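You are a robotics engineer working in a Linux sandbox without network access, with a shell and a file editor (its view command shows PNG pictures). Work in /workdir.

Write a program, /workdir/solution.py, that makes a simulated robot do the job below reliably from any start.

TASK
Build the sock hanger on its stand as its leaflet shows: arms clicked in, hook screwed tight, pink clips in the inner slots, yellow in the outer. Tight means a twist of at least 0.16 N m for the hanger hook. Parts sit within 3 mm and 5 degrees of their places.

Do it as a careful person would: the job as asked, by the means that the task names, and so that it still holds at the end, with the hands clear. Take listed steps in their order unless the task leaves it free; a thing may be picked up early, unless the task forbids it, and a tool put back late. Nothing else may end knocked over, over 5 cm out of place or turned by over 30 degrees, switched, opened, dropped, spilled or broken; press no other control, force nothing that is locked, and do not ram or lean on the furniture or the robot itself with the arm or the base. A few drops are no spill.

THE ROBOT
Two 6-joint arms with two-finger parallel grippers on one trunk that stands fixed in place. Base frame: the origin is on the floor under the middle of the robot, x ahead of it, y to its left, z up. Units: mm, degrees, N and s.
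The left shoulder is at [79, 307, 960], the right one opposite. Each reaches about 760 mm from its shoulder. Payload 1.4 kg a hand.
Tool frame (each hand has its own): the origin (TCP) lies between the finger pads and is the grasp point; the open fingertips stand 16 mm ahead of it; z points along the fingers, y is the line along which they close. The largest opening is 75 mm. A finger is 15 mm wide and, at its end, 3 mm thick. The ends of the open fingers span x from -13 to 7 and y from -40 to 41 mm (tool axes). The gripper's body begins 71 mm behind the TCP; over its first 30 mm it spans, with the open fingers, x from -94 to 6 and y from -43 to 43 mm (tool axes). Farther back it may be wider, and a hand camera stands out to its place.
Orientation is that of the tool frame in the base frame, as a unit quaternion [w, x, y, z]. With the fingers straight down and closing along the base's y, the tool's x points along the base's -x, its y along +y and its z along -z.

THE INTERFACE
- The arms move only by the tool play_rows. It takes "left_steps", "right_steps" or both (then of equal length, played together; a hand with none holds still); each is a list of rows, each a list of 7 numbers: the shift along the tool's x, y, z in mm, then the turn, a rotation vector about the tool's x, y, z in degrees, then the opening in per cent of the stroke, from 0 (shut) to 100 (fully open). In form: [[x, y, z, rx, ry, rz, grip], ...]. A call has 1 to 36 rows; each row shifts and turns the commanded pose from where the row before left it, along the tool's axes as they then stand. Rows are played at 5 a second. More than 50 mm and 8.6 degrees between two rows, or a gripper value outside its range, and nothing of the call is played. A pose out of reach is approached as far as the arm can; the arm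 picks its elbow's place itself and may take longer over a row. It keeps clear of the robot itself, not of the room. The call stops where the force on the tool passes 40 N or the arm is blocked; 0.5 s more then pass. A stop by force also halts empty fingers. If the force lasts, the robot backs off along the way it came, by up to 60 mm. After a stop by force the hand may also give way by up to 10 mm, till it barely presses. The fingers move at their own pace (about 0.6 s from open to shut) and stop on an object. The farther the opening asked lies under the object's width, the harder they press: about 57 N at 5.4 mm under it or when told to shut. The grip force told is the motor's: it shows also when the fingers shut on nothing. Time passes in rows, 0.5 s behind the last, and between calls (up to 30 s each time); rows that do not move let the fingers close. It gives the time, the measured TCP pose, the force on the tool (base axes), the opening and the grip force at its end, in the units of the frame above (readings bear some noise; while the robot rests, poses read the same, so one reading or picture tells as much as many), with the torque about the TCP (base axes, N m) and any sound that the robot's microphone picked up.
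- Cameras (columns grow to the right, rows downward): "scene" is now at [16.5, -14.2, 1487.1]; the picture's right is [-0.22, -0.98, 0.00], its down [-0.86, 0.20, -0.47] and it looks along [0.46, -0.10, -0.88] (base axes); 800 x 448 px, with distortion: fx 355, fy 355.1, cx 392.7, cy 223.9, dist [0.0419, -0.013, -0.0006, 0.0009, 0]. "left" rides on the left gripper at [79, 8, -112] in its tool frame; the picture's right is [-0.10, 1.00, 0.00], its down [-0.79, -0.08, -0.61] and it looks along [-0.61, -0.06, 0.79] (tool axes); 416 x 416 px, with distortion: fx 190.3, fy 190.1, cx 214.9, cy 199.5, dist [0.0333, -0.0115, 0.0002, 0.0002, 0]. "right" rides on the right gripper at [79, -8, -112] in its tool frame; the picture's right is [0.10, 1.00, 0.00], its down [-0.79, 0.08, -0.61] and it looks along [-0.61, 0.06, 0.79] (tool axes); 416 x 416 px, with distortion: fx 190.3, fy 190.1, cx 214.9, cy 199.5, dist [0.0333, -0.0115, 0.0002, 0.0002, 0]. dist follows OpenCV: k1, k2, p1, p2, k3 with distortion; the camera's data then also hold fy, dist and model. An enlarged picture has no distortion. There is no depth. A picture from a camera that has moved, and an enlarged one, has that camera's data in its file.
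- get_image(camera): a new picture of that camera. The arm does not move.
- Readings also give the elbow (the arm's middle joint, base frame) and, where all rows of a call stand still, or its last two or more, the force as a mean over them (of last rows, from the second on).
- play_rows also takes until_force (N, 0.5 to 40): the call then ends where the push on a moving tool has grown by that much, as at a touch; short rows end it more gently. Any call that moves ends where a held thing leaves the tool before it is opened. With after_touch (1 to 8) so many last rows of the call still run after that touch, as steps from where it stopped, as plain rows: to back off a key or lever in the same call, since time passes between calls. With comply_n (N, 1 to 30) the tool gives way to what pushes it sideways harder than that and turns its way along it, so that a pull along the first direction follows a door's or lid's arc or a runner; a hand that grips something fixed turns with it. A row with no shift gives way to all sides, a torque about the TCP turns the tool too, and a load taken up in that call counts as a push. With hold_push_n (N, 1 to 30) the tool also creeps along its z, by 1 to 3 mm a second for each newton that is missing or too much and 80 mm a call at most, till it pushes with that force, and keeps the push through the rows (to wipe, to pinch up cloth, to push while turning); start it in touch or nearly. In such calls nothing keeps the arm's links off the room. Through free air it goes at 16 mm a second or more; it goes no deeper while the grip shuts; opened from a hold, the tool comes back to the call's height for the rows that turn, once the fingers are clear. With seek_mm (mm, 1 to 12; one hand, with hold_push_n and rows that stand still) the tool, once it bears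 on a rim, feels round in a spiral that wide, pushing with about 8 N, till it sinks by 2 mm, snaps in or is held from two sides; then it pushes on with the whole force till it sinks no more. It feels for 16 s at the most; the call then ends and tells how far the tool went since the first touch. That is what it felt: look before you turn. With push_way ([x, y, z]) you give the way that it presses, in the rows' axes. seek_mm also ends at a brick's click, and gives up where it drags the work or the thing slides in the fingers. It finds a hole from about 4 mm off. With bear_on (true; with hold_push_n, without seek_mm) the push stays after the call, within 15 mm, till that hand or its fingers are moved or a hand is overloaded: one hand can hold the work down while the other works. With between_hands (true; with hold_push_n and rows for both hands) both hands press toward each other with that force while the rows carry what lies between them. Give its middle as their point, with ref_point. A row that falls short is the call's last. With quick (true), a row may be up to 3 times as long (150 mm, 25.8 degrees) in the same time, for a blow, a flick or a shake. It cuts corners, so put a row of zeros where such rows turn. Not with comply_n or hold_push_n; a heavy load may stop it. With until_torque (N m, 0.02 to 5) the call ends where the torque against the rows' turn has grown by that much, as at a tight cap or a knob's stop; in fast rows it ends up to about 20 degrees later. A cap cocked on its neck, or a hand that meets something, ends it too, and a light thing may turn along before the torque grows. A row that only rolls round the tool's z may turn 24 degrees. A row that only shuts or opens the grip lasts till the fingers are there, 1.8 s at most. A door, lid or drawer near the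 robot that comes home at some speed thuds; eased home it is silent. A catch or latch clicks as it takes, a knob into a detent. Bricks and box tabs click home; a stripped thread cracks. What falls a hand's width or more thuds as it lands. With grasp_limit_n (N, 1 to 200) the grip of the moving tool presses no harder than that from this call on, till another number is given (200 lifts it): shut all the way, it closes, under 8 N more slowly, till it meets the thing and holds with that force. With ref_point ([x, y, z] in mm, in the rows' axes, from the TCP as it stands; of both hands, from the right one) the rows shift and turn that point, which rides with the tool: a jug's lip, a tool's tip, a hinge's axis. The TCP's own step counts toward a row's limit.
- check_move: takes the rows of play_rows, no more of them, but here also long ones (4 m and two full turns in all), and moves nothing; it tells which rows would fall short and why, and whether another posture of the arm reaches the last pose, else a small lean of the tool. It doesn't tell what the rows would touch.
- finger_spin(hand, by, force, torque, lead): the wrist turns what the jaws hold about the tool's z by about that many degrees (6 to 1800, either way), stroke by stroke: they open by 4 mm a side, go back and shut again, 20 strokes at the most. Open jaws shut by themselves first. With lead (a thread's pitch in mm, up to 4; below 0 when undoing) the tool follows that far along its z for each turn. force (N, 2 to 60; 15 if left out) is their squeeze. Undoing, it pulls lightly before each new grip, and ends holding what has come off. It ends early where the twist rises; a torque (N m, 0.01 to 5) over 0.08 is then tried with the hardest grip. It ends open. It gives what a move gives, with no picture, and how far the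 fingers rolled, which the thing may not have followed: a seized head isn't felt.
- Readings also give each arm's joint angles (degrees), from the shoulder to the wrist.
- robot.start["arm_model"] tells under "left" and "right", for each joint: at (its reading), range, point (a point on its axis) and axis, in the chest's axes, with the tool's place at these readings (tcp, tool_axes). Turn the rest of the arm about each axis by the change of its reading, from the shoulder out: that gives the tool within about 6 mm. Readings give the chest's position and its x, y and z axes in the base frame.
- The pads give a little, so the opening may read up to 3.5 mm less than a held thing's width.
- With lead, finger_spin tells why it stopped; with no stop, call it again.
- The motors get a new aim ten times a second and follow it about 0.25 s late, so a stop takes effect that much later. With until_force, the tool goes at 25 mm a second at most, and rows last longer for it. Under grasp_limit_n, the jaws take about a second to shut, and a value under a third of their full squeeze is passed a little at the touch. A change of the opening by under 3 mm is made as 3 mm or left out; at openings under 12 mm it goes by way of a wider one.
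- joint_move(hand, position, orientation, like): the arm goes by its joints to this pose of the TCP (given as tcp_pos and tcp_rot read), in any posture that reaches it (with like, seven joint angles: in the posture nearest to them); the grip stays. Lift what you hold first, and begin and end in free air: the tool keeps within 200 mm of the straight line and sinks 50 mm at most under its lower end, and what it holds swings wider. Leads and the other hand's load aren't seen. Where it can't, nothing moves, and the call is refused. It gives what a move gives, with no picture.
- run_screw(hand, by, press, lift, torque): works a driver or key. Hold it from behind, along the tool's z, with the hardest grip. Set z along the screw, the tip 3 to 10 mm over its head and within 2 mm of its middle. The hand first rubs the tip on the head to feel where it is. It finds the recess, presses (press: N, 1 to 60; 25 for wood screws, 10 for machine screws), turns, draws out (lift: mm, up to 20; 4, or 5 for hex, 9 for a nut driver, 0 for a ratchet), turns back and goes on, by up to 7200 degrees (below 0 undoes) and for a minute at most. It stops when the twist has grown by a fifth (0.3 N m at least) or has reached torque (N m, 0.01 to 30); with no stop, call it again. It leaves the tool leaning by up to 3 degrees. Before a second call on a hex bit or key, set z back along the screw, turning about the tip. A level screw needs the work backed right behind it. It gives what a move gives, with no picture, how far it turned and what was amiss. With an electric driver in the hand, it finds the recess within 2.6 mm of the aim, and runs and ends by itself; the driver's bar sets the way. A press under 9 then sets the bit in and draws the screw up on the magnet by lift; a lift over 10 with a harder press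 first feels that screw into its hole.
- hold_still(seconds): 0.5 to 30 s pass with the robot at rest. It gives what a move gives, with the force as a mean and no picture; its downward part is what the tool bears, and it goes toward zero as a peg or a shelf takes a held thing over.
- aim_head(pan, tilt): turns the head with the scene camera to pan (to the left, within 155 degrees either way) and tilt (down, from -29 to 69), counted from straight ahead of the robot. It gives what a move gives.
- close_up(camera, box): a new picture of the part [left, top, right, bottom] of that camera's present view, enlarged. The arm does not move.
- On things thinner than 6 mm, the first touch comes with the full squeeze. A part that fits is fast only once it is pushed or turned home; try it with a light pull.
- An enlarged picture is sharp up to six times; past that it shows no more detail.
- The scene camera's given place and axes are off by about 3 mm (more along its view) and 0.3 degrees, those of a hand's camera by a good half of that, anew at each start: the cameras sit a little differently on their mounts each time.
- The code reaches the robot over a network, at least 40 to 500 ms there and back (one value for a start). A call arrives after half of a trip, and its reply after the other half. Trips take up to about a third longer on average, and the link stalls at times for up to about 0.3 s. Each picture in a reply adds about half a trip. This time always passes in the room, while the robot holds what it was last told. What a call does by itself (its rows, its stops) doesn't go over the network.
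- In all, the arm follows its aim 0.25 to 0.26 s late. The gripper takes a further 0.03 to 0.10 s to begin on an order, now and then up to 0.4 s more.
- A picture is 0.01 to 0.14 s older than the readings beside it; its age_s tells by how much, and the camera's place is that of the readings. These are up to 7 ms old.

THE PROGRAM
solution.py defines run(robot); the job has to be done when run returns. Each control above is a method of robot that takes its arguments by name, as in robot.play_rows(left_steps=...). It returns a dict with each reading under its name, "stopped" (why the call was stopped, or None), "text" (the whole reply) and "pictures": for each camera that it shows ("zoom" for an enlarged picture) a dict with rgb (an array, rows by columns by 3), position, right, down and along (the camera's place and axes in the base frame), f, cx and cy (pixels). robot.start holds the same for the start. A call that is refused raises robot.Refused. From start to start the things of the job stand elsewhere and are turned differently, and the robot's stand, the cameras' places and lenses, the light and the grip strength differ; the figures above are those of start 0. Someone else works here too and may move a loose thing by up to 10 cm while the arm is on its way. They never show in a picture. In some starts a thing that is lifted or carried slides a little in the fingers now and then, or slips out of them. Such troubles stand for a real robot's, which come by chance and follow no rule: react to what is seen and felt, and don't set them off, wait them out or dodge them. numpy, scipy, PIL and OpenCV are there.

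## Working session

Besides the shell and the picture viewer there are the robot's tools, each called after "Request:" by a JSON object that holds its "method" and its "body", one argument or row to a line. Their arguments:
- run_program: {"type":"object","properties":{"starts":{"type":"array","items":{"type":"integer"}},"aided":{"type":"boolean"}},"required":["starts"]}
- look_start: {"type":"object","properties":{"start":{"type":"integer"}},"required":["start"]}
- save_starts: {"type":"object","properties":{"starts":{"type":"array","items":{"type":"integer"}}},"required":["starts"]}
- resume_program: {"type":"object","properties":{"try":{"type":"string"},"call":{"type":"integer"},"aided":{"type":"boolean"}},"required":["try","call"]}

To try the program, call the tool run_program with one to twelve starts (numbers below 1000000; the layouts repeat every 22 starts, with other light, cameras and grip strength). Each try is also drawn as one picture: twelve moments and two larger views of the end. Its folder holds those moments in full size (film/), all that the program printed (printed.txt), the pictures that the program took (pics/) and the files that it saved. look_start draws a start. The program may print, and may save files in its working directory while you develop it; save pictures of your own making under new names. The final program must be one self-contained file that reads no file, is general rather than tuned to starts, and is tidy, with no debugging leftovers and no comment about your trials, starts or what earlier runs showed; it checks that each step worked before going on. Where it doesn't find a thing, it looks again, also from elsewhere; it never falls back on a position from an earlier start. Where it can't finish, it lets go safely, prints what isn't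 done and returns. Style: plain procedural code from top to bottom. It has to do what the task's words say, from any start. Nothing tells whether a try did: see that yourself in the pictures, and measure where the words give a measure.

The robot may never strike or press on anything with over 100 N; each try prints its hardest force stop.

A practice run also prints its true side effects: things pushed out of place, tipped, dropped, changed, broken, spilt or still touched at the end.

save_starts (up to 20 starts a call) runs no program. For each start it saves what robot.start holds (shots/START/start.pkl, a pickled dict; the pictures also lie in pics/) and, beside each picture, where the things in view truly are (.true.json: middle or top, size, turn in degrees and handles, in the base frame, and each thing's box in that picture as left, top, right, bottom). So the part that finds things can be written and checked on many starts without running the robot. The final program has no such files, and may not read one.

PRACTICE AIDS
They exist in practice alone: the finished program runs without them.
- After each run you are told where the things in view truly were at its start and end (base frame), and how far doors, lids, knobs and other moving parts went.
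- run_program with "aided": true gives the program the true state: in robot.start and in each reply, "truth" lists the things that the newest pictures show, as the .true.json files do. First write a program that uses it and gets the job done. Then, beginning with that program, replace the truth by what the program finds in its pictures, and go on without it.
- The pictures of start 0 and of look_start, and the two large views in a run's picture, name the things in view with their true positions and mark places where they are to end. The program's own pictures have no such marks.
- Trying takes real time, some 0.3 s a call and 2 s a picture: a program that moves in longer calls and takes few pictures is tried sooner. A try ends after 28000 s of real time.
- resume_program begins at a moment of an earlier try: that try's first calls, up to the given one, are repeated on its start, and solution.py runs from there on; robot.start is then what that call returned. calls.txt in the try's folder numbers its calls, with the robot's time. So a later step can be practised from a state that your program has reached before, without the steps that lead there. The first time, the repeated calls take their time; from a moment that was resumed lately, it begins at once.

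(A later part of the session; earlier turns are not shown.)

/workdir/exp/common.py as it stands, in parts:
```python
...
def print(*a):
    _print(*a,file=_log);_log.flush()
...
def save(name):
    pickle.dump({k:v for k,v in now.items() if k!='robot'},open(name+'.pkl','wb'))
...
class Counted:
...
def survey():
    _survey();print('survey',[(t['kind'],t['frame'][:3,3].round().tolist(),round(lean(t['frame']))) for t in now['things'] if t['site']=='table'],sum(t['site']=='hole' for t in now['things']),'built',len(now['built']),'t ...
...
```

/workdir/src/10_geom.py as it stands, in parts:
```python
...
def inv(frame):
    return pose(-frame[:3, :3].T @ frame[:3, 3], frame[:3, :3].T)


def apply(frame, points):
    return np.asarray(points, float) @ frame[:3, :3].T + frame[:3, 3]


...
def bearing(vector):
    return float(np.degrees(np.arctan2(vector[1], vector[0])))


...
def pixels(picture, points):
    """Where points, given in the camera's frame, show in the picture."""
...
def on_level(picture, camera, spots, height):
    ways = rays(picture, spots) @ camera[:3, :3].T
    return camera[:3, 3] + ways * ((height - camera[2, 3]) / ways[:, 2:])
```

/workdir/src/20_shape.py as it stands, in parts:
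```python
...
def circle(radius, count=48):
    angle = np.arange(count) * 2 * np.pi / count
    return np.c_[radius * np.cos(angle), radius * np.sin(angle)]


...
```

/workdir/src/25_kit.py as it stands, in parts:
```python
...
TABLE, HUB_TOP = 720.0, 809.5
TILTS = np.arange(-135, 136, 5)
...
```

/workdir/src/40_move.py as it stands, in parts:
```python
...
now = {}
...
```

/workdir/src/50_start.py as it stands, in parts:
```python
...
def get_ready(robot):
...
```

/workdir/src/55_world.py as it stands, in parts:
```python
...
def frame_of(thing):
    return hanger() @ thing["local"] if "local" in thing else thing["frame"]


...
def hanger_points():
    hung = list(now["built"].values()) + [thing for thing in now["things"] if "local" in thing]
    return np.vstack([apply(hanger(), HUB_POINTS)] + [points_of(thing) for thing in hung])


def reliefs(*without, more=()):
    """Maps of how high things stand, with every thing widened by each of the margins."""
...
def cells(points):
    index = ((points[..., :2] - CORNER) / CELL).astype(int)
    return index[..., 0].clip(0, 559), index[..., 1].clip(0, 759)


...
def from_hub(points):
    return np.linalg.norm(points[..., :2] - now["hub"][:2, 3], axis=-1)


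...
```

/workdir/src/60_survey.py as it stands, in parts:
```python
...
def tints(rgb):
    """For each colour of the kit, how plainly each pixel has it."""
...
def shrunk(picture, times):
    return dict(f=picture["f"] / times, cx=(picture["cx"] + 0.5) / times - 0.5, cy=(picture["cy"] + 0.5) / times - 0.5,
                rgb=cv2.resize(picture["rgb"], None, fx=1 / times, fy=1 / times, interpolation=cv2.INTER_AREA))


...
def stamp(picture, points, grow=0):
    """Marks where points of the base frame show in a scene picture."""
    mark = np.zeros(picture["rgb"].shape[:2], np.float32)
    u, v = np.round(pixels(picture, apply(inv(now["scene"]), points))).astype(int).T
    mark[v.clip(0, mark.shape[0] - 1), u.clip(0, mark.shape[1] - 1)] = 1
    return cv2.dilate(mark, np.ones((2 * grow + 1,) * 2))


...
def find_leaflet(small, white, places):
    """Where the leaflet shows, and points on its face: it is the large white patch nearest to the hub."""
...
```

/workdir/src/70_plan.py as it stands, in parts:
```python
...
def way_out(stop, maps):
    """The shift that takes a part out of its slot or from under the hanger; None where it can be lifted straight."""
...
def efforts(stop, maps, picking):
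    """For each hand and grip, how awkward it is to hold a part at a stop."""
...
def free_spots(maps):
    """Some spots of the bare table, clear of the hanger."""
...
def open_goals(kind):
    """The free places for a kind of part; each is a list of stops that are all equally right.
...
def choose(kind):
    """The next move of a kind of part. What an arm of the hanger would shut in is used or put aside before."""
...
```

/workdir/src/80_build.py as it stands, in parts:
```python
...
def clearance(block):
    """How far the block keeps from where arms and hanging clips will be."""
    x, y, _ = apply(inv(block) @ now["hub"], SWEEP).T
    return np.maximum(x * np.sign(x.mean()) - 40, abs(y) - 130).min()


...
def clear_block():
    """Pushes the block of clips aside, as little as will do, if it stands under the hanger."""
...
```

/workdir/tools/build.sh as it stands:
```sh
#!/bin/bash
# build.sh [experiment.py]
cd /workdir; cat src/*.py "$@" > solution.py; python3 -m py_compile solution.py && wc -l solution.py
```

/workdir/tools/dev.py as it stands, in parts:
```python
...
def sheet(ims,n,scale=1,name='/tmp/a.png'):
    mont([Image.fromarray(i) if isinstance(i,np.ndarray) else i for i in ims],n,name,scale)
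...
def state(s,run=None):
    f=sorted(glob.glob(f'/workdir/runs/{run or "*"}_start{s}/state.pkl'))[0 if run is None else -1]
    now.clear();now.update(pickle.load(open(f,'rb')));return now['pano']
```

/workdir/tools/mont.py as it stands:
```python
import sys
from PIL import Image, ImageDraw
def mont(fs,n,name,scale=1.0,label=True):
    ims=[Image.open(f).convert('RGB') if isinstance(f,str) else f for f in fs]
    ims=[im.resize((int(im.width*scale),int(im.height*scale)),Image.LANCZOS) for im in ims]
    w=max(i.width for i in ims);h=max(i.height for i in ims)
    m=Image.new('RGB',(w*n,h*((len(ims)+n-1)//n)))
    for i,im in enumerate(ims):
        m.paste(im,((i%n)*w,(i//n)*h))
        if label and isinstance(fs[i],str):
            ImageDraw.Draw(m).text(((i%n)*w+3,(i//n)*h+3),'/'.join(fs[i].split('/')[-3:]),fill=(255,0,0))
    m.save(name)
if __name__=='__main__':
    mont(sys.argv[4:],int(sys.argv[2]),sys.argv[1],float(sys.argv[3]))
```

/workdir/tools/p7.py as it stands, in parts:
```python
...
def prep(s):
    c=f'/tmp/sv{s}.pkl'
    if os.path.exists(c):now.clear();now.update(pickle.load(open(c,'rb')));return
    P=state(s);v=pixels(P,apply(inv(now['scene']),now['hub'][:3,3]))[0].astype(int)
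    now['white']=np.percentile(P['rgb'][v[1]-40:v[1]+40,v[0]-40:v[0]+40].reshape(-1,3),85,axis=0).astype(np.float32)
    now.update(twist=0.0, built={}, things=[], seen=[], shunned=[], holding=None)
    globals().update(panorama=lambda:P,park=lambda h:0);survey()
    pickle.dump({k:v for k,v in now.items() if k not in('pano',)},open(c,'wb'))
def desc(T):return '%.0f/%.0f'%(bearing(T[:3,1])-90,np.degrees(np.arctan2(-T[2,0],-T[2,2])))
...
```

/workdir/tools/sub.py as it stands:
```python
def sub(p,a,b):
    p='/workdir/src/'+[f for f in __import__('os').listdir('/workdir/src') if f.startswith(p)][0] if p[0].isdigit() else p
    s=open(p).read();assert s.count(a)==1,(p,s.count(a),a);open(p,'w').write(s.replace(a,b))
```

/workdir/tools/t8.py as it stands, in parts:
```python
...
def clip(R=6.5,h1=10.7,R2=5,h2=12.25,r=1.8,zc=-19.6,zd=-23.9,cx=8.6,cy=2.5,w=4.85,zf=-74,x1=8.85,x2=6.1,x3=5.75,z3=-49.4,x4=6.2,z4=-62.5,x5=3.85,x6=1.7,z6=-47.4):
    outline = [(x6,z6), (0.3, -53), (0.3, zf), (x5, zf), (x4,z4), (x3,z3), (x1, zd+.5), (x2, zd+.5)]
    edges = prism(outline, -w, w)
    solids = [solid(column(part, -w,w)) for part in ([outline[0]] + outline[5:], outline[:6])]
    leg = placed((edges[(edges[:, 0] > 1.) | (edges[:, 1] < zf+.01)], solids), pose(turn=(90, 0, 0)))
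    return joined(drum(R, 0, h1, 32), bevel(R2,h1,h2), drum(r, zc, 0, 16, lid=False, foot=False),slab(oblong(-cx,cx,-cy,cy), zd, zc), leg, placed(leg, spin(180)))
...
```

```bash
cd /workdir; tools/build.sh exp/common.py; cat tools/dev.py tools/cl.py tools/ov.sh tools/lg.sh tools/resume.sh tools/sub.py tools/fits.py; cat tools/p7.py tools/r1.py; ls runs; ls runs/033_start7 | head -50
```

```text
1883 solution.py
import glob,json,pickle,sys,time,os
for _f in sorted(glob.glob('/workdir/src/*.py')): exec(compile(open(_f).read(),_f,'exec'))
from PIL import Image
sys.path.insert(0,'/workdir/tools')
from mont import mont
np.set_printoptions(precision=2,suppress=True,linewidth=170)
def loadpic(f):
    p=json.load(open(f.replace('.png','.json')))
    p['rgb']=cv2.imread(f)[:,:,::-1].copy()
    return p
def draw(p,m,X,cover=(),scale=2,im=None,col=(255,0,0)):
    if im is None:im=cv2.resize(p['rgb'],None,fx=scale,fy=scale,interpolation=cv2.INTER_CUBIC)
    for u in in_sight(p,m,X,cover)[1]:
        cv2.circle(im,tuple(int(v) for v in((u+.5)*scale-.5)*16),12,col,-1,cv2.LINE_AA,4)
    return im
def sheet(ims,n,scale=1,name='/tmp/a.png'):
    mont([Image.fromarray(i) if isinstance(i,np.ndarray) else i for i in ims],n,name,scale)
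import inspect
def defaults(fn):return {k:v.default for k,v in inspect.signature(fn).parameters.items() if v.default is not inspect._empty}
_ns=[];_mode=[None,0]
def edge(start,end,first,second,curved=False):
    start,end=np.array(start,float),np.array(end,float);n=max(1,round(size(end-start)/1.2))
    if _mode[0]=='rec':_ns.append(n)
    if _mode[0]=='play':n=_ns[_mode[1]];_mode[1]+=1
    return [[*(start+(end-start)*(i+.5)/n),*unit(end-start),*first,*second,curved] for i in range(n)]
def bundle(fn,par,free,obs,Xs,spans,sig=None,psig=3):
    """obs: (picture, group, args, cover, pre) ; view = pre@Xs[group]"""
    X0=list(Xs);par=dict(par);p0=dict(par);nf=len(free);D=np.zeros((len(Xs),6));sig=np.array(sig if sig is not None else [[10]*6]*len(Xs),float)
    for span in spans:
        cache={};A=[];b=[];w=[]
        for p,g,args,cover,pre in obs:
            if args not in cache:
                _ns.clear();_mode[0]='rec';m=fn(*args,**par);J=[]
                for k in free:
                    _mode[:]=['play',0];J.append((fn(*args,**{**par,k:par[k]+.01})[0][:,:3]-m[0][:,:3]))
                _mode[0]=None;cache[args]=m,J
            m,J=cache[args];X=pre@nudged(X0[g],D[g])
            rows,spots,nn=in_sight(p,m,X,cover)
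            if len(rows)<5:continue
            off,wt=nearest_edges(p,spots,nn,span);P=m[0][rows,:3]
            a=np.zeros((len(rows),nf+6*len(Xs)))
            for i,j in enumerate(J):a[:,i]=((pixels(p,apply(X,P+j[rows]))-spots)*nn).sum(1)/.01
            for i,d in enumerate(np.eye(6)*.01):a[:,nf+6*g+i]=((pixels(p,apply(pre@nudged(X0[g],D[g]+d),P))-spots)*nn).sum(1)/.01
            A.append(a);b.append(off);w.append(wt)
        A=np.vstack(A);b=np.concatenate(b);w=np.concatenate(w);K=1/np.r_[[psig]*nf,sig.ravel()]**2;cur=np.r_[[par[k]-p0[k] for k in free],D.ravel()];c=np.zeros(len(K))
        for k in range(10):
            t=.5*w/(1+((A@c-b)/(max(.5,span/4)*(3 if k<3 else 1)))**2)
            c=np.linalg.solve(A.T@(A*t[:,None])+np.diag(K),A.T@(t*b)-K*cur)
        for k,v in zip(free,c):par[k]+=v
        D+=c[nf:].reshape(-1,6)
    print({k:round(float(v),2) for k,v in par.items()},'share',np.mean((abs(A@c-b)<1)&(w>.15)).round(2))
    return par,[nudged(X,d) for X,d in zip(X0,D)],D
def state(s,run=None):
    f=sorted(glob.glob(f'/workdir/runs/{run or "*"}_start{s}/state.pkl'))[0 if run is None else -1]
    now.clear();now.update(pickle.load(open(f,'rb')));return now['pano']
exec(open('/workdir/tools/dev.py').read())
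ims=[]
for a in sys.argv[1:]:
    r,n=a.split(':');now.update(pickle.load(open(f'runs/{r}/at{int(n):04d}.pkl','rb')))
    pn=max(int(f[-8:-4]) for f in glob.glob(f'runs/{r}/pano*') if int(f[-8:-4])<=int(n))
    im=cv2.imread(f'runs/{r}/pano{pn:04d}.jpg')[:,:,::-1].copy();p=dict(f=4*now['lens']['scene']['f'],cx=1120.,cy=460.)
    for u in pixels(p,apply(inv(now['scene']),now['clutter'])):cv2.circle(im,tuple(int(v) for v in u),2,(255,0,0),-1)
    ims.append(im[:900,200:1900])
    print(r,now['white'],now['hub'][:3,3],len(now['clutter']))
sheet(ims,2,0.45)
#!/bin/bash
grep -v '^ *File\|^    [ ~^a-z(]\|^$\|^   fit\|^   play\|^down\|^stroke\|^   check\|^   settle\|^survey' /workdir/runs/$1/log.txt | sed 's/  */ /g;s/\. / /g;s/\.\]/]/g' | awk '/^--- call/{printf "#%s ",$3;next}1' | cut -c1-130 | uniq -f1
#!/bin/bash
# lg.sh RUN from-call to-call : log between the given planning moments
awk -v a=$2 -v b=${3:-99999} '/^--- call/{c=$3} c>=a&&c<=b' /workdir/runs/$1/log.txt | grep -v '^ *File\|^    [ ~^a-z(]\|^$' | sed 's/  */ /g' | cut -c1-${W:-170}
#!/bin/bash
# resume.sh RUN CALL [exp]
cd /workdir; printf "def main(robot):\n    load(robot,'/workdir/runs/$1/at%04d.pkl');job()\n" $2 > /tmp/resume.py; tools/build.sh exp/common.py /tmp/resume.py $3
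def sub(p,a,b):
    p='/workdir/src/'+[f for f in __import__('os').listdir('/workdir/src') if f.startswith(p)][0] if p[0].isdigit() else p
    s=open(p).read();assert s.count(a)==1,(p,s.count(a),a);open(p,'w').write(s.replace(a,b))
import sys;sys.path.insert(0,'/workdir/tools')
from mont import mont
from PIL import Image
d=sys.argv[1];ims=[]
for a in sys.argv[2:]:
    r,n=a.split(':') if ':' in a else (d,a)
    ims.append(Image.open(f'/workdir/runs/{r}/fit{int(n):03d}.jpg').resize((480,480)))
mont(ims,min(3,len(ims)),'/tmp/a.png',1)
t0=__import__('time').time()
exec(open('/workdir/tools/dev.py').read())
print('load',round(time.time()-t0,1),len(hand_points(30)[0]))
def prep(s):
    c=f'/tmp/sv{s}.pkl'
    if os.path.exists(c):now.clear();now.update(pickle.load(open(c,'rb')));return
    P=state(s);v=pixels(P,apply(inv(now['scene']),now['hub'][:3,3]))[0].astype(int)
    now['white']=np.percentile(P['rgb'][v[1]-40:v[1]+40,v[0]-40:v[0]+40].reshape(-1,3),85,axis=0).astype(np.float32)
    now.update(twist=0.0, built={}, things=[], seen=[], shunned=[], holding=None)
    globals().update(panorama=lambda:P,park=lambda h:0);survey()
    pickle.dump({k:v for k,v in now.items() if k not in('pano',)},open(c,'wb'))
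def desc(T):return '%.0f/%.0f'%(bearing(T[:3,1])-90,np.degrees(np.arctan2(-T[2,0],-T[2,2])))
if __name__=='__main__':
  for s in map(int,sys.argv[2:]):
    prep(s);print('=== layout',s,now['hub'][:2,3],len(now['things']));t0=time.time()
    for kind in COUNTS:
        for n in range(20):
            if not open_goals(kind):break
            try:thing,hand,G,stop,slant=choose(kind)
            except Trouble as e:print('TROUBLE',e);break
            final='bound' not in stop;L=now.pop('log')
            if not final or max(L)>4 or kind=='hook':print(L,kind,thing['site'],frame_of(thing)[:2,3].round(0),hand[0],desc(frame_of(thing)@G),'->',stop.get('name',stop['frame'][:2,3].round(0)),desc(stop['frame']@G),slant or '','' if final else 'VIA')
            now['things']=[t for t in now['things'] if t is not thing]
            if final:now['built'][stop['name']]=stop
            else:now['things'].append(stop)
        if kind==sys.argv[1]:break
    print(round(time.time()-t0),'s')
exec(open('/workdir/tools/lay.py').read().split("if __name__")[0])
now.update(pickle.load(open('/workdir/runs/029_start0/at0050.pkl','rb')))
now['errors']={h:USUAL_ERRORS for h in HANDS}
kit=KIT['arm']
for s in range(22):
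    hub,block,T=layout(s);now.update(hub=hub,twist=0);out=[]
    for k in range(6):
        row=[]
        for roll,yaw in ((0,0),(0,2),(3,0),(3,2),(5,0),(5,2),(7,2),(9,2)):
            best=-99
            for a,b in itertools.product((1,-1),(1,-1)):
                st=askew(on_hanger('arm',k),a*roll,b*yaw);tools=st['frame']@kit['grips'];u=kit['fine']&(TILTS>=-10)&(TILTS<=55)
                for h in HANDS:best=max(best,np.minimum(reserve(h,tools[u]),reserve(h,raised(tools[u],20))).max())
            row.append(round(best))
        if row[0]<14:out.append((k,row))
    print(s,hub[:2,3].round(),round(bearing(hub[:3,0])),out)
002_start1
004_start0
005_start0
006_start0
007_start0
008_start0
009_start0
010_start0
011_start0
011_start2
012_start12
012_start13
012_start18
012_start21
012_start5
012_start7
013_start7
014_start7
015_start7
016_start7
017_start7
018_start7
019_start7
020_start7
021_start3
021_start7
022_start3
023_start7
024_start7
025_start0
025_start1
025_start10
025_start2
025_start3
025_start4
025_start5
025_start6
025_start7
025_start8
025_start9
026_start0
026_start1
026_start3
026_start4
026_start6
027_start0
027_start3
028_start4
029_start0
029_start1
029_start3
029_start4
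029_start6
030_start1
031_start1
032_start3
033_start0
033_start1
033_start10
033_start2
033_start4
033_start7
034_start0
at0082.pkl
at0104.pkl
at0127.pkl
at0147.pkl
at0179.pkl
at0213.pkl
at0231.pkl
at0258.pkl
at0292.pkl
at0312.pkl
at0330.pkl
at0360.pkl
at0396.pkl
at0417.pkl
at0443.pkl
at0452.pkl
at0461.pkl
at0470.pkl
at0479.pkl
calls.txt
film
film.png
fit001.jpg
fit002.jpg
fit003.jpg
fit004.jpg
fit005.jpg
fit006.jpg
fit007.jpg
fit008.jpg
fit009.jpg
fit010.jpg
fit011.jpg
fit012.jpg
fit013.jpg
fit014.jpg
fit015.jpg
fit016.jpg
fit017.jpg
fit018.jpg
fit019.jpg
fit020.jpg
fit021.jpg
fit022.jpg
fit023.jpg
fit024.jpg
fit025.jpg
fit026.jpg
fit027.jpg
fit028.jpg
```

```bash
cd /workdir; ls runs/*/state.pkl; ls runs/*/sv0*.pkl | awk -F/ '!s[$2]++'; ls shots; ls shots/0; cat tools/lay.py | head -30
```

```text
runs/025_start0/state.pkl
runs/025_start1/state.pkl
runs/025_start10/state.pkl
runs/025_start2/state.pkl
runs/025_start3/state.pkl
runs/025_start4/state.pkl
runs/025_start5/state.pkl
runs/025_start6/state.pkl
runs/025_start7/state.pkl
runs/025_start8/state.pkl
runs/025_start9/state.pkl
runs/033_start0/sv0050.pkl
runs/033_start1/sv0050.pkl
runs/033_start10/sv0050.pkl
runs/033_start2/sv0050.pkl
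runs/033_start4/sv0050.pkl
runs/033_start7/sv0050.pkl
0
1
10
11
12
13
14
15
16
17
18
19
2
20
21
3
4
5
6
7
8
9
pics
start.pkl
exec(open('/workdir/tools/dev.py').read())
H=pickle.load(open('tools/hubs.pkl','rb'))
def truth(s):
    out=[]
    for f in glob.glob(f'shots/{s}/pics/*.true.json'):
        for t in json.load(open(f))['things']:
            if not any(t['name']==o['name'] and t['centre']==o['centre'] for o in out):out.append(t)
    return out
def layout(s):
    T=truth(s);e=np.array([16,-14,1487.]);hub=e+(H[s]-e)*(1487-809.5)/(1487-815)
    hub=spin({1:15,7:15,10:45,12:45}.get(s,30),hub)
    C=[t for t in T if 'clip' in t['name']];yaw=C[0]['yaw'];P=np.array([t['centre'] for t in C]);L=apply(spin(-yaw),P)
    pts=[(x,y) for x in(L[:,0].min(),L[:,0].max()) for y in L[:,1].min()+44*np.arange(6)]
    block=spin(yaw,apply(spin(yaw),(*np.mean(pts,0),720)))
    return hub,block,T
if __name__=='__main__':
  for s in range(22):
    hub,block,T=layout(s);clips=apply(block,[(x,y,0) for x in(-22,22) for y in np.arange(-110,111,44)])
    best=[];leg=[]
    for k in range(6):
        A=hub@spin(60*k);l=apply(inv(A),clips);best.append(np.hypot(np.clip(l[:,0]-136,0,None)+np.clip(-l[:,0],0,None),np.clip(abs(l[:,1]+1.5)-10.5,0,None)).min()-6.5)
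        for x in(76,125):
            b=apply(inv(block),apply(A,(x,0,0)));leg.append(max(abs(b[0])-44,abs(b[1])-132))
    print(s,hub[:2,3].round(0),'nearest clip',np.hypot(*(clips-hub[:3,3])[:,:2].T).min().round(0),'bar-head gap',np.sort(best)[:2].round(0),'slot-block',np.sort(leg)[:3].round(0),len([t for t in T if 'clip' in t['name']]),[(t['centre'],t['yaw'],t['tilt'],t['size']) for t in T if 'hook' in t['name']])
```

```bash
cd /workdir; cat > tools/lf.py <<'E'
exec(open('/workdir/tools/dev.py').read())
ims=[]
for s in map(int,sys.argv[1:]):
    P=state(s);v=pixels(P,apply(inv(now['scene']),now['hub'][:3,3]))[0].astype(int)
    now['white']=np.percentile(P['rgb'][v[1]-40:v[1]+40,v[0]-40:v[0]+40].reshape(-1,3),85,axis=0).astype(np.float32)
    now.update(twist=0.0, built={}, things=[])
    small=shrunk(P,3);tint=tints(small['rgb']);height,width=tint['arm'].shape
    places = on_level(small, now["scene"], np.indices((width, height)).T.reshape(-1, 2), TABLE).reshape(height, width, 3)
    hg=stamp(small,hanger_points(),2);t0=time.time()
    lf,wall=find_leaflet(small,tint['hook']*(1-hg),places)
    print(s,round(time.time()-t0,1),wall[:,2].min(),wall[:,2].max(),from_hub(wall).min())
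    im=small['rgb'].copy()
    for u in pixels(small,apply(inv(now['scene']),wall[::7])):cv2.circle(im,tuple(int(v) for v in u),0,(255,0,0),-1)
    ims.append(im[:300,70:680])
sheet(ims,3,1)
E
python3 tools/lf.py 0 1 2 3 4 5 6 7 8 9 10
```

```text
leaflet 1.0 685 [-0.21 -1.46 -1.13  0.   -0.    0.15]
0 0.4 718.8729452461056 982.1483417104896 155.60384150342256
leaflet 1.0 782 [93.81 -1.88  0.57  0.   -0.   -0.22]
1 0.4 720.5619380708292 983.8470280956373 128.67492372091158
leaflet 0.98 663 [45.7   0.85 -2.49 -0.    0.   -0.12]
2 0.4 717.5121587464611 980.7857553669189 120.3882868473612
leaflet 0.99 685 [-2.93  0.08 -2.06 -0.   -0.   -0.24]
3 0.4 717.9417727826566 981.2137374126225 178.96880722754855
leaflet 0.96 774 [ 7.94  3.31 -4.55 -0.    0.    0.01]
4 0.5 715.4476870547288 978.7205280716934 150.94735992898288
leaflet 0.82 789 [-23.3    2.1   -5.32  -0.     0.    -0.55]
5 0.5 714.6814630044422 977.9533521873618 93.18164019634776
leaflet 0.97 743 [11.73 -0.56 -0.39 -0.    0.   -0.13]
6 0.5 719.609185563209 982.882182992719 121.37445611380579
leaflet 0.97 783 [62.71 -1.99  0.7   0.   -0.   -0.26]
7 0.5 720.6948256969974 983.973193657941 150.259573572242
leaflet 1.0 595 [-79.34   2.69  -4.79  -0.    -0.    -0.27]
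8 0.5 715.204825348185 978.4778437008291 155.3311953908685
leaflet 0.93 747 [81.9   2.32 -3.63 -0.    0.    1.02]
9 0.4 716.3718322671313 979.6443705152088 182.02559291657835
leaflet 0.99 512 [76.61  1.94 -3.27 -0.    0.    0.03]
10 0.4 716.7296638288783 980.001546600592 164.8480797174742
```

View /tmp/a.png

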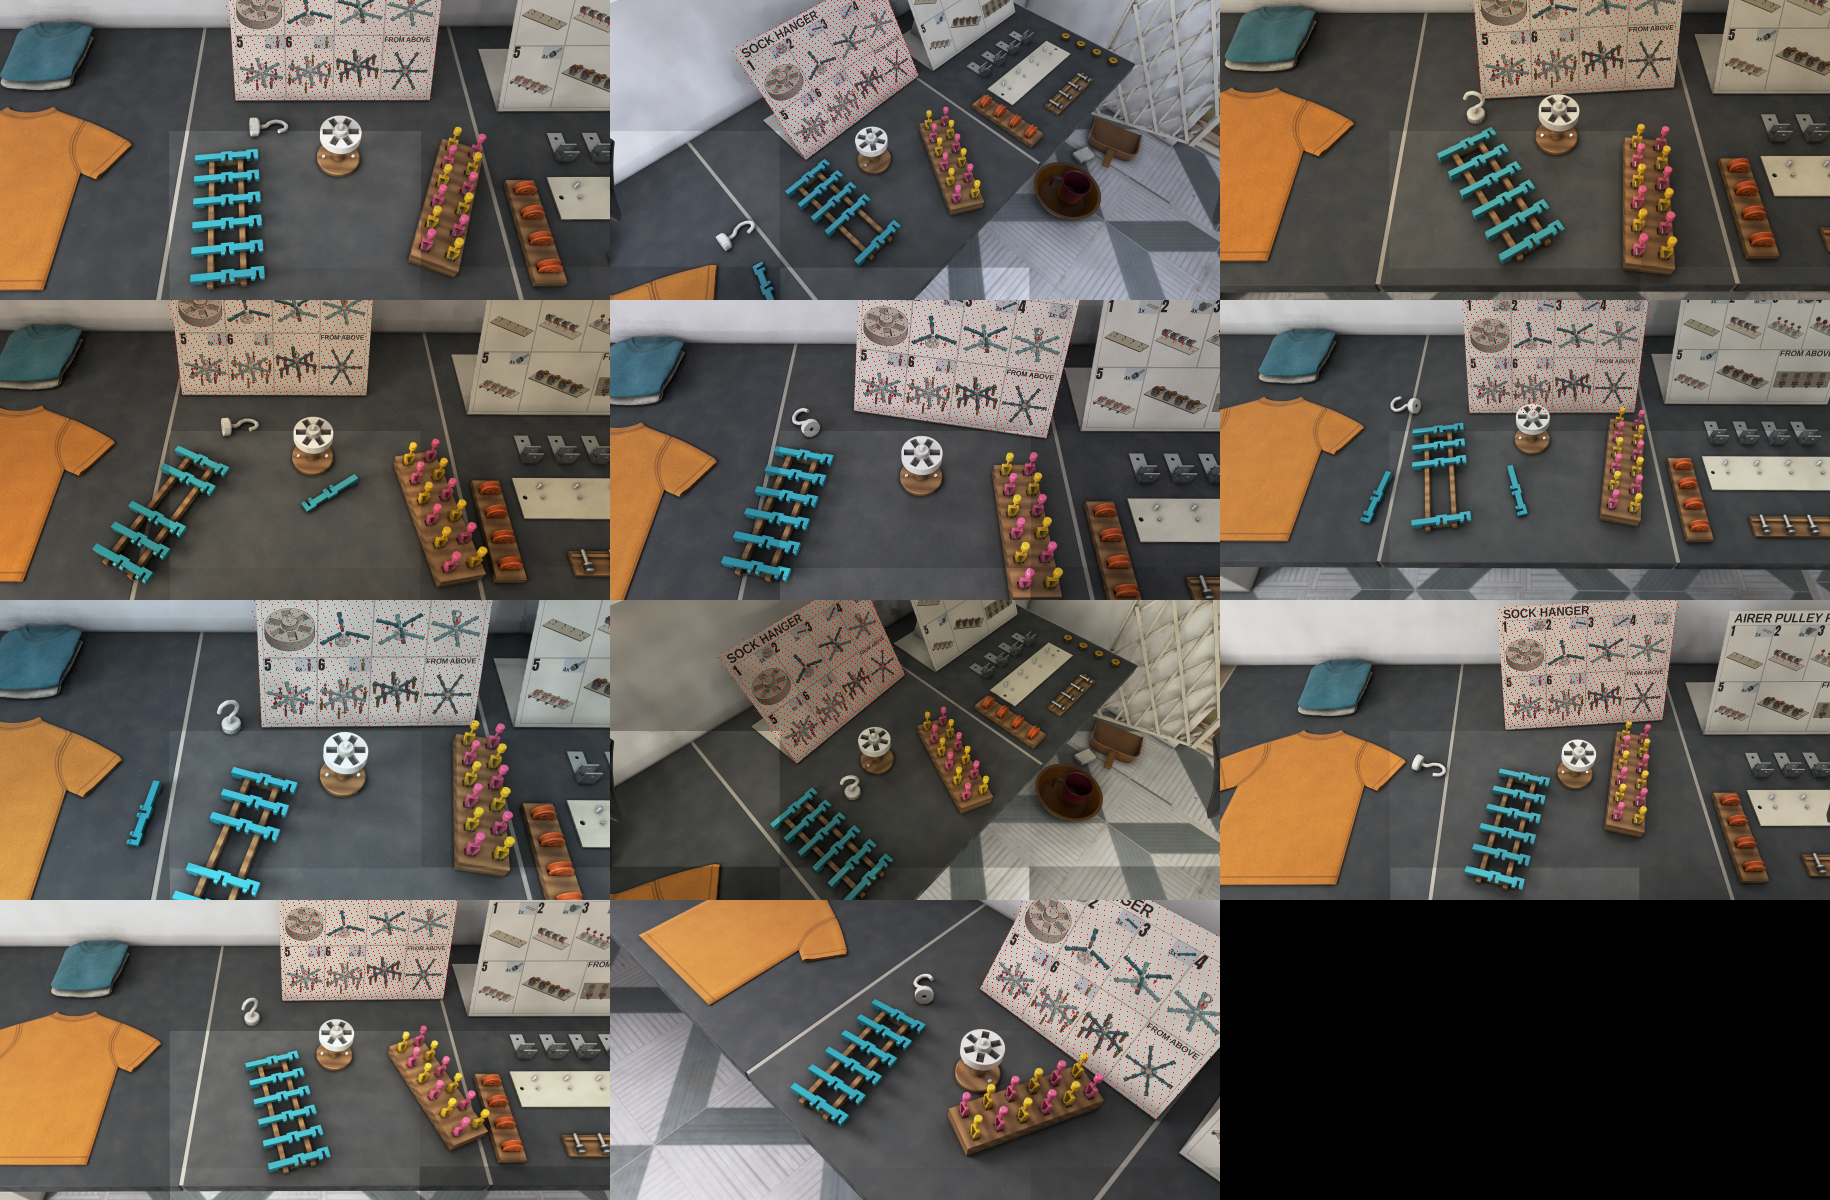

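```bash
cd /workdir; rm -f /tmp/sv*.pkl; python3 - <<'E'
import sys;sys.path.insert(0,'tools')
from sub import sub
sub('tools/p7.py',"now.update(twist=0.0, built={}, things=[], seen=[], shunned=[], holding=None)","now.update(twist=0.0, built={}, things=[], shunned=[], holding=None, nudges=0, ground=ConvexHull(now['hub'][:2,3]+circle(250,16)))")
sub('tools/p7.py',"""            if not final or max(L)>4 or kind=='hook':print(L,kind,""","""            if not final or max(L)>4 or kind=='hook':print(L,thing['kind'],""")
E
(timeout 560 python3 tools/p7.py hook 0 1 2 3 4 > /tmp/o1.txt 2>&1 &  timeout 560 python3 tools/p7.py hook 5 6 7 8 9 10 > /tmp/o2.txt 2>&1; wait); cat /tmp/o1.txt /tmp/o2.txt | grep -v leaflet | cut -c1-170
```

```text
load 2.7 897
=== layout 0 [554.84 -68.99] 19
[11.0, 8.9, 0.0, 0.0, 0.4, 4.2] arm table [301. 200.] l -84/25 -> [310. -66.] 20/19  VIA
[4.0, 5.7, 0.0, 0.0, 0.4, 4.2] arm table [310. -66.] r 20/24 -> ('arm', 0) 30/30  
[11.4, 8.0, 4.2] arm table [492. 218.] l -85/26 -> [323. -72.] -40/19  VIA
[4.4, 4.4, 4.2] arm table [323. -72.] r -40/44 -> ('arm', 1) -270/50  
[8.0, 4.2] arm table [540. 223.] l -85/25 -> [303. -15.] -60/19  VIA
[1.0, 4.2] arm table [303. -15.] r -240/26 -> ('arm', 3) 30/20  
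[4.2] arm table [444. 214.] l -85/46 -> ('arm', 5) -30/45  
[26.2] hook table [618. 105.] l -259/-24 -> [344. -11.] 67/-24  VIA
[9.8] hook table [344. -11.] r 69/51 -> [340. -80.] -240/-50 15 VIA
[0.0] hook table [340. -80.] r -40/30 -> ('hook', 0) 50/30  
17 s
=== layout 1 [547.63  99.33] 19
[3.3, 6.7, 7.0, 0.1, 0.2, 3.2] arm table [364. 235.] l -43/5 -> ('arm', 1) 75/5  
[3.3, 8.0, 8.6] arm table [331. 200.] l -43/10 -> [333. 334.] -100/4  VIA
[3.3, 8.1] arm table [429. 306.] l -43/15 -> [327. 206.] 80/9  VIA
[13.8] arm table [164. 256.] l 33/-36 -> [263. 175.] 60/-36  VIA
[17.8] hook table [318. 413.] l -42/-31 -> [344. 309.] -113/-31  VIA
[9.8] hook table [344. 309.] l 67/51 -> [280. 300.] 50/-50 15 VIA
[0.0] hook table [280. 300.] l 70/25 -> ('hook', 0) 5/25  
18 s
=== layout 2 [605.35 -68.71] 19
[11.1, 17.6, 0.2, 0.0, 5.4, 5.5] arm table [537. 175.] l -59/25 -> [350. -94.] -20/19  VIA
[4.1, 10.6, 0.2, 0.0, 5.4, 4.4] arm table [350. -94.] r -20/34 -> ('arm', 0) 30/40  
[0.2, 5.4] arm table [413. 100.] r -239/45 -> ('arm', 4) 90/45  
[0.2, inf] arm table [330.  50.] r -239/45 -> ('arm', 2) -30/45  
[17.6, 1.0, 6.7] arm table [371.  75.] l -59/50 -> ('arm', 5) -30/50  
[17.6, 19.1] arm table [495. 150.] l -59/20 -> [433. -26.] -100/14  VIA
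TROUBLE no way was found to bring a arm part to its place
[inf, inf, 7.6] hook table [662.  98.] l -50/44 -> [ 360. -100.] -10/45  VIA
[0.1] hook table [ 360. -100.] r -10/40 -> ('hook', 0) 60/40  
7 s
=== layout 3 [555.92 -18.71] 19
[6.5, 0.6, 0.0, 1.1, 3.1, 10.8] arm table [ 508. -117.] r -238/39 -> ('arm', 5) -30/45  
[0.6, 23.4] hook table [622. 172.] l -74/34 -> [324.   9.] -113/34  VIA
[11.1, 1.0, 8.7] arm table [357. 384.] l 63/26 -> [283.  55.] -120/31  VIA
[4.1, 1.0, 8.8] arm table [283.  55.] r 60/29 -> ('arm', 0) 30/35  
[1.0, 8.7] arm table [400. 362.] l 63/26 -> [450.  74.] -20/31  VIA
[9.9] hook table [324.   9.] r 69/51 -> [ 320. -120.] -260/-50 15 VIA
[0.0] hook table [ 320. -120.] r 50/35 -> ('hook', 0) 60/35  
22 s
=== layout 4 [508.03 -14.75] 19
[5.9, 0.0, 0.0, 0.1, 1.0, 4.5] arm table [329. 347.] l 78/-9 -> ('arm', 0) -150/-10  
[0.0, 4.7] arm table [376. 337.] r 78/51 -> ('arm', 4) 90/50  
[1.0, 1.1, 5.4] arm table [518. 307.] l -102/29 -> ('arm', 5) -30/30  
[23.5] hook table [616. 216.] l 37/15 -> [304.  89.] -111/14  VIA
[10.5] hook table [304.  89.] r 69/51 -> [280. -60.] -260/-50 15 VIA
[0.1] hook table [280. -60.] r 60/25 -> ('hook', 0) 50/25  
20 s
load 2.5 897
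=== layout 5 [606.32 -20.38] 19
[11.2, 9.8, 0.1, 0.0, 7.8, 4.3] arm table [536.  35.] l 15/31 -> [363.  -5.] -120/31  VIA
[4.2, 9.8, 0.1, 0.2, 7.8, 4.3] arm table [363.  -5.] r 60/39 -> ('arm', 0) 30/45  
[0.1, 7.8] arm table [374. 245.] r -261/45 -> ('arm', 4) 90/45  
[21.2, 8.0, 4.3] arm table [564. 274.] l -261/-0 -> [555. 320.] -0/6  VIA
[13.6, 8.0, 4.3] arm table [555. 320.] l -0/56 -> ('arm', 1) -90/50  
[8.0, 4.3] arm table [516. 267.] l -82/25 -> [393.  94.] -100/19  VIA
[1.0, 4.3] arm table [393.  94.] r 80/41 -> ('arm', 3) 30/35  
TROUBLE no way was found to bring a arm part to its place
TROUBLE no way was found to bring a hook part to its place
11 s
=== layout 6 [514.08 -71.67] 19
[8.0, 0.1, 0.0, 0.0, 0.0, 4.3] arm table [519. 144.] l -107/25 -> [ 303. -112.] -40/19  VIA
[1.1, 7.3, 4.1] arm table [427. 173.] r 73/20 -> ('arm', 3) 30/20  
[1.1, 4.1] arm table [477. 161.] l -105/35 -> ('arm', 5) -30/40  
[0.1] hook table [635. 145.] l -45/35 -> ('hook', 0) -10/35  
5 s
=== layout 7 [545.3   92.13] 19
[2.2, 3.9, 7.1, 0.1, 0.1, 1.8] arm table [312. 286.] l -42/0 -> ('arm', 1) 75/-0  
[2.3, 9.3, 1.2] arm table [281. 250.] l -41/20 -> ('arm', 0) 15/20  
[9.3, 1.2] arm table [218. 178.] r -222/45 -> ('arm', 4) 75/45  
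[10.7, 7.1] hook table [451. 145.] l -78/40 -> [360. -20.] -20/40  VIA
[14.3] arm table [186. 142.] l -41/-25 -> [323.  55.] 60/-31  VIA
[0.0] hook table [360. -20.] l -60/25 -> ('hook', 0) -5/25  
12 s
=== layout 8 [ 505.66 -125.12] 19
[8.3, 3.8, 0.0, 0.0, 0.0, 4.3] arm table [457.  83.] l -104/25 -> [363. 112.] 40/19  VIA
[1.3, 1.3, 0.0, 0.0, 0.0, 1.3] arm table [410.  95.] l -104/10 -> [263. -52.] -40/4  VIA
[1.2, 1.1, 0.0, 0.0, 0.0, 1.1] arm table [504.  72.] l -104/25 -> [390.  74.] 20/19  VIA
[1.4, 4.1] arm table [263. -52.] r -40/4 -> ('arm', 5) -30/10  
[9.8] hook table [528. 262.] l 72/51 -> [380. 160.] 70/-50 15 VIA
[0.0] hook table [380. 160.] r 20/25 -> ('hook', 0) 10/25  
13 s
=== layout 9 [560.4  -73.17] 19
[11.0, 6.3, 0.0, 0.0, 0.2, 4.3] arm table [513. 145.] l -75/25 -> [323. -92.] -40/19  VIA
[4.0, 4.3, 0.0, 0.0, 0.2, 4.1] arm table [419. 119.] r -75/-25 -> [ 327. -294.] 80/-31  VIA
[4.0, 4.3, 0.0, 0.0, 0.2, 4.1] arm table [323. -92.] r -40/24 -> ('arm', 0) 30/30  
[5.6, 2.0, 4.3] arm table [ 327. -294.] l -100/51 -> ('arm', 1) -90/45  
[2.0, 4.3] arm table [372. 107.] l -75/45 -> ('arm', 5) -30/45  
[8.0] arm table [466. 132.] l -75/25 -> [353. -46.] -100/19  VIA
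[0.4] hook table [671. 130.] l -16/44 -> ('hook', 0) -10/45  
5 s
=== layout 10 [ 520.09 -121.03] 19
[8.0, 0.1, 0.1, 0.2, 4.2, 8.0] arm table [609. 147.] l 56/45 -> [ 313. -234.] -80/51  VIA
[0.1, 4.2] arm table [490. 228.] r 56/45 -> ('arm', 4) -255/45  
[1.1, 1.4, 8.0] arm table [570. 174.] l 56/25 -> [283. -48.] -140/31  VIA
[1.7, 8.0, 1.0] arm table [283. -48.] r 40/14 -> ('arm', 5) -15/20  
TROUBLE no way was found to bring a arm part to its place
TROUBLE no way was found to bring a hook part to its place
9 s
```

```bash
cd /workdir; cat > tools/p10.py <<'E'
exec(open('/workdir/tools/p7.py').read().split("if __name__")[0])
ims=[]
for s in map(int,sys.argv[1:]):
    prep(s);print('=== layout',s,now['hub'][:2,3],bearing(now['hub'][:3,0]))
    for n in range(20):
        if not open_goals('arm'):break
        try:thing,hand,G,stop,slant=choose('arm')
        except Trouble as e:print('TROUBLE',e);break
        final='bound' not in stop;L=now.pop('log')
        print(L,thing['kind'],frame_of(thing)[:2,3].round(0),hand[0],desc(frame_of(thing)@G),'->',stop.get('name',stop['frame'][:2,3].round(0)),desc(stop['frame']@G),stop.get('bound'))
        now['things']=[t for t in now['things'] if t is not thing]
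        if final:now['built'][stop['name']]=stop
        else:now['things'].append(stop)
    maps=reliefs()
    for goal in open_goals('arm'):
        e=np.array([efforts(st,maps,False) for st in goal]);print(goal[0]['name'],e.min((0,2,3)),np.isfinite(e.min(0)).sum((1,2)))
        for h in range(2):
            for d in range(2):print('   ',h,d,[(int(t),round(float(c),1)) for t,c in zip(TILTS,e.min(0)[h,d]) if c<99])
    for t in now['things']:
        if t['site']=='table':
            e=efforts(t,reliefs(t),True);print(t['kind'],t['frame'][:3,3],bearing(t['frame'][:3,0]),e.min((1,2)),way_out(t,reliefs(t)))
    im=cv2.applyColorMap(((maps[0]-720)*1.5).clip(0,255).astype(np.uint8),cv2.COLORMAP_JET)[:,:,::-1].copy()
    for p in free_spots(maps):
        i,j=cells(p);cv2.circle(im,(int(j),int(i)),3,(255,255,255),-1)
    g=now['ground'];cv2.polylines(im,[np.array(cells(g.points[g.vertices])).T[:,::-1].astype(np.int32)],True,(0,255,0))
    ims.append(im[::-1,::-1][60:460,80:680].copy())
sheet(ims,3,1)
E
python3 tools/p10.py 2 5 10
```

```text
load 2.1 897
=== layout 2 [605.35 -68.71] 29.971735620204857
[11.1, 17.6, 0.2, 0.0, 5.4, 5.5] arm [537. 175.] l -59/25 -> [350. -94.] -20/19 ('arm', 0)
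[4.1, 10.6, 0.2, 0.0, 5.4, 4.4] arm [350. -94.] r -20/34 -> ('arm', 0) 30/40 None
[0.2, 5.4] arm [413. 100.] r -239/45 -> ('arm', 4) 90/45 None
[0.2, inf] arm [330.  50.] r -239/45 -> ('arm', 2) -30/45 None
[17.6, 1.0, 6.7] arm [371.  75.] l -59/50 -> ('arm', 5) -30/50 None
[17.6, 19.1] arm [495. 150.] l -59/20 -> [433. -26.] -100/14 ('arm', 3)
TROUBLE no way was found to bring a arm part to its place
('arm', 1) [10.41 10.38] [1 3]
    0 0 []
    0 1 [(55, 10.4)]
    1 0 [(35, 13.6), (40, 11.5), (45, 10.4)]
    1 1 []
('arm', 3) [inf  1.] [0 8]
    0 0 []
    0 1 []
    1 0 []
    1 1 [(20, 9.4), (25, 1.0), (30, 1.0), (35, 1.0), (40, 1.0), (45, 1.0), (50, 1.0), (55, 4.0)]
arm [454.56 125.13 736.33] -59.2686785208633 [ 4. inf] [-32.16  35.55  25.  ]
hook [662.39  97.89 719.12] 80.01162617112948 [ 0. inf] None
arm [432.96 -26.49 733.32] -100.0 [0. 4.] None
=== layout 5 [606.32 -20.38] 29.780352142655126
[11.2, 9.8, 0.1, 0.0, 7.8, 4.3] arm [536.  35.] l 15/31 -> [363.  -5.] -120/31 ('arm', 0)
[4.2, 9.8, 0.1, 0.2, 7.8, 4.3] arm [363.  -5.] r 60/39 -> ('arm', 0) 30/45 None
[0.1, 7.8] arm [374. 245.] r -261/45 -> ('arm', 4) 90/45 None
[0.1] arm [519. 300.] l -14/41 -> ('arm', 2) -30/35 None
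[21.2, 8.0, 4.3] arm [564. 274.] l -261/-0 -> [555. 320.] -0/6 ('arm', 1)
[13.6, 8.0, 4.3] arm [555. 320.] l -0/56 -> ('arm', 1) -90/50 None
[8.0, 4.3] arm [516. 267.] l -82/25 -> [393.  94.] -100/19 ('arm', 3)
[1.0, 4.3] arm [393.  94.] r 80/41 -> ('arm', 3) 30/35 None
TROUBLE no way was found to bring a arm part to its place
('arm', 5) [ 4.   12.82] [2 1]
    0 0 [(45, 4.7), (50, 4.0)]
    0 1 []
    1 0 [(45, 12.8)]
    1 1 []
arm [611.74 281.32 737.01] -81.47870632435823 [inf inf] None
hook [699.44 271.17 740.42] -13.376392250628838 [inf inf] None
=== layout 10 [ 520.09 -121.03] 45.18953665072476
[8.0, 0.1, 0.1, 0.2, 4.2, 8.0] arm [609. 147.] l 56/45 -> [ 313. -234.] -80/51 ('arm', 0)
[1.0, 0.1, 0.1, 0.2, 2.6, 1.0] arm [ 313. -234.] r -260/14 -> ('arm', 0) 45/20 None
[0.1, 4.2] arm [490. 228.] r 56/45 -> ('arm', 4) -255/45 None
[0.1] arm [530. 201.] l 56/40 -> ('arm', 2) -15/40 None
[1.1, 1.4, 8.0] arm [570. 174.] l 56/25 -> [283. -48.] -140/31 ('arm', 5)
[1.7, 8.0, 1.0] arm [283. -48.] r 40/14 -> ('arm', 5) -15/20 None
TROUBLE no way was found to bring a arm part to its place
('arm', 1) [1.   4.87] [ 6 23]
    0 0 []
    0 1 [(30, 9.3), (35, 1.8), (40, 1.0), (45, 1.0), (50, 1.0), (55, 1.0)]
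    1 0 [(-10, 8.1), (-5, 7.4), (0, 6.9), (5, 6.1), (10, 5.6), (15, 5.3), (20, 5.1), (25, 4.9), (30, 4.9), (35, 4.9), (40, 5.0), (45, 5.2), (50, 5.5)]
    1 1 [(-10, 4.9), (-5, 5.1), (0, 5.4), (5, 5.8), (10, 6.4), (15, 7.2), (20, 7.9), (25, 5.9), (30, 10.0), (35, 11.9)]
('arm', 3) [inf  1.] [ 0 12]
    0 0 []
    0 1 []
    1 0 []
    1 1 [(0, 7.9), (5, 4.5), (10, 4.0), (15, 4.0), (20, 4.0), (25, 3.1), (30, 1.0), (35, 1.0), (40, 1.0), (45, 1.0), (50, 1.0), (55, 1.0)]
arm [688.29  92.54 737.6 ] -124.29908732916454 [inf inf] [13.54 17.88 25.  ]
arm [649.32 119.66 736.8 ] -124.30927184177084 [inf inf] None
hook [696.02 -23.32 739.88] -85.70660450651495 [inf inf] None
```

View /tmp/a.png

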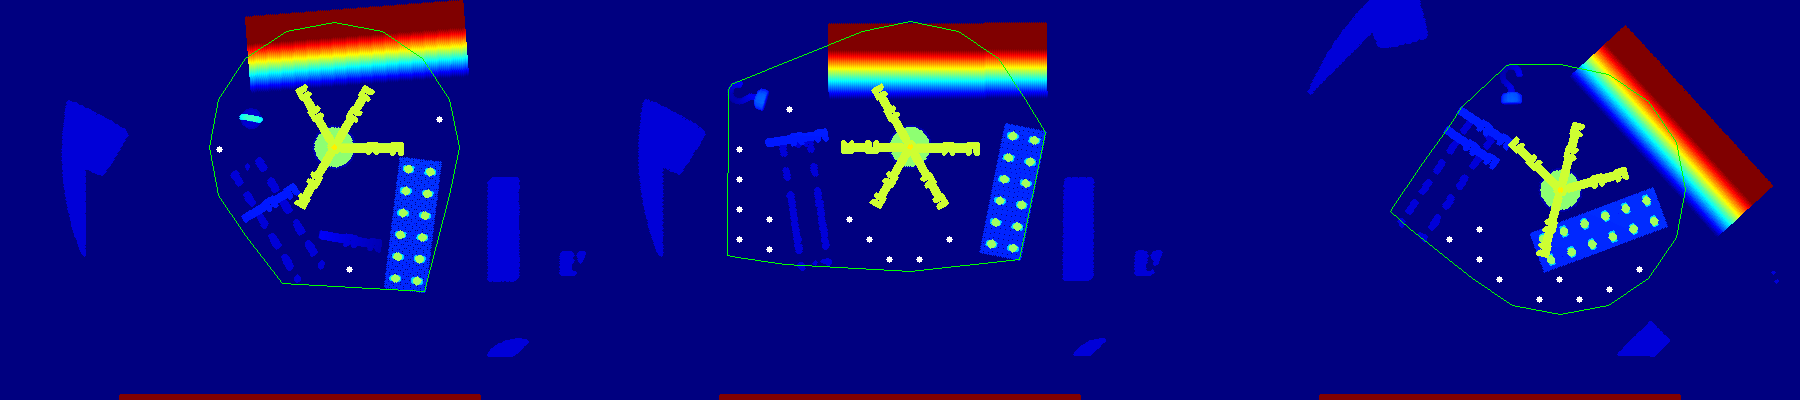

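```bash
cd /workdir; cat > exp/s2.py <<'E'
def main(robot):
    get_ready(Counted(robot));survey();save('first0000');clear_block();save('ready%04d'%_calls[0])
    _print(len(now['things']),round(clearance(now['block'])))
E
tools/build.sh exp/common.py exp/s2.py
```

```text
1886 solution.py
```

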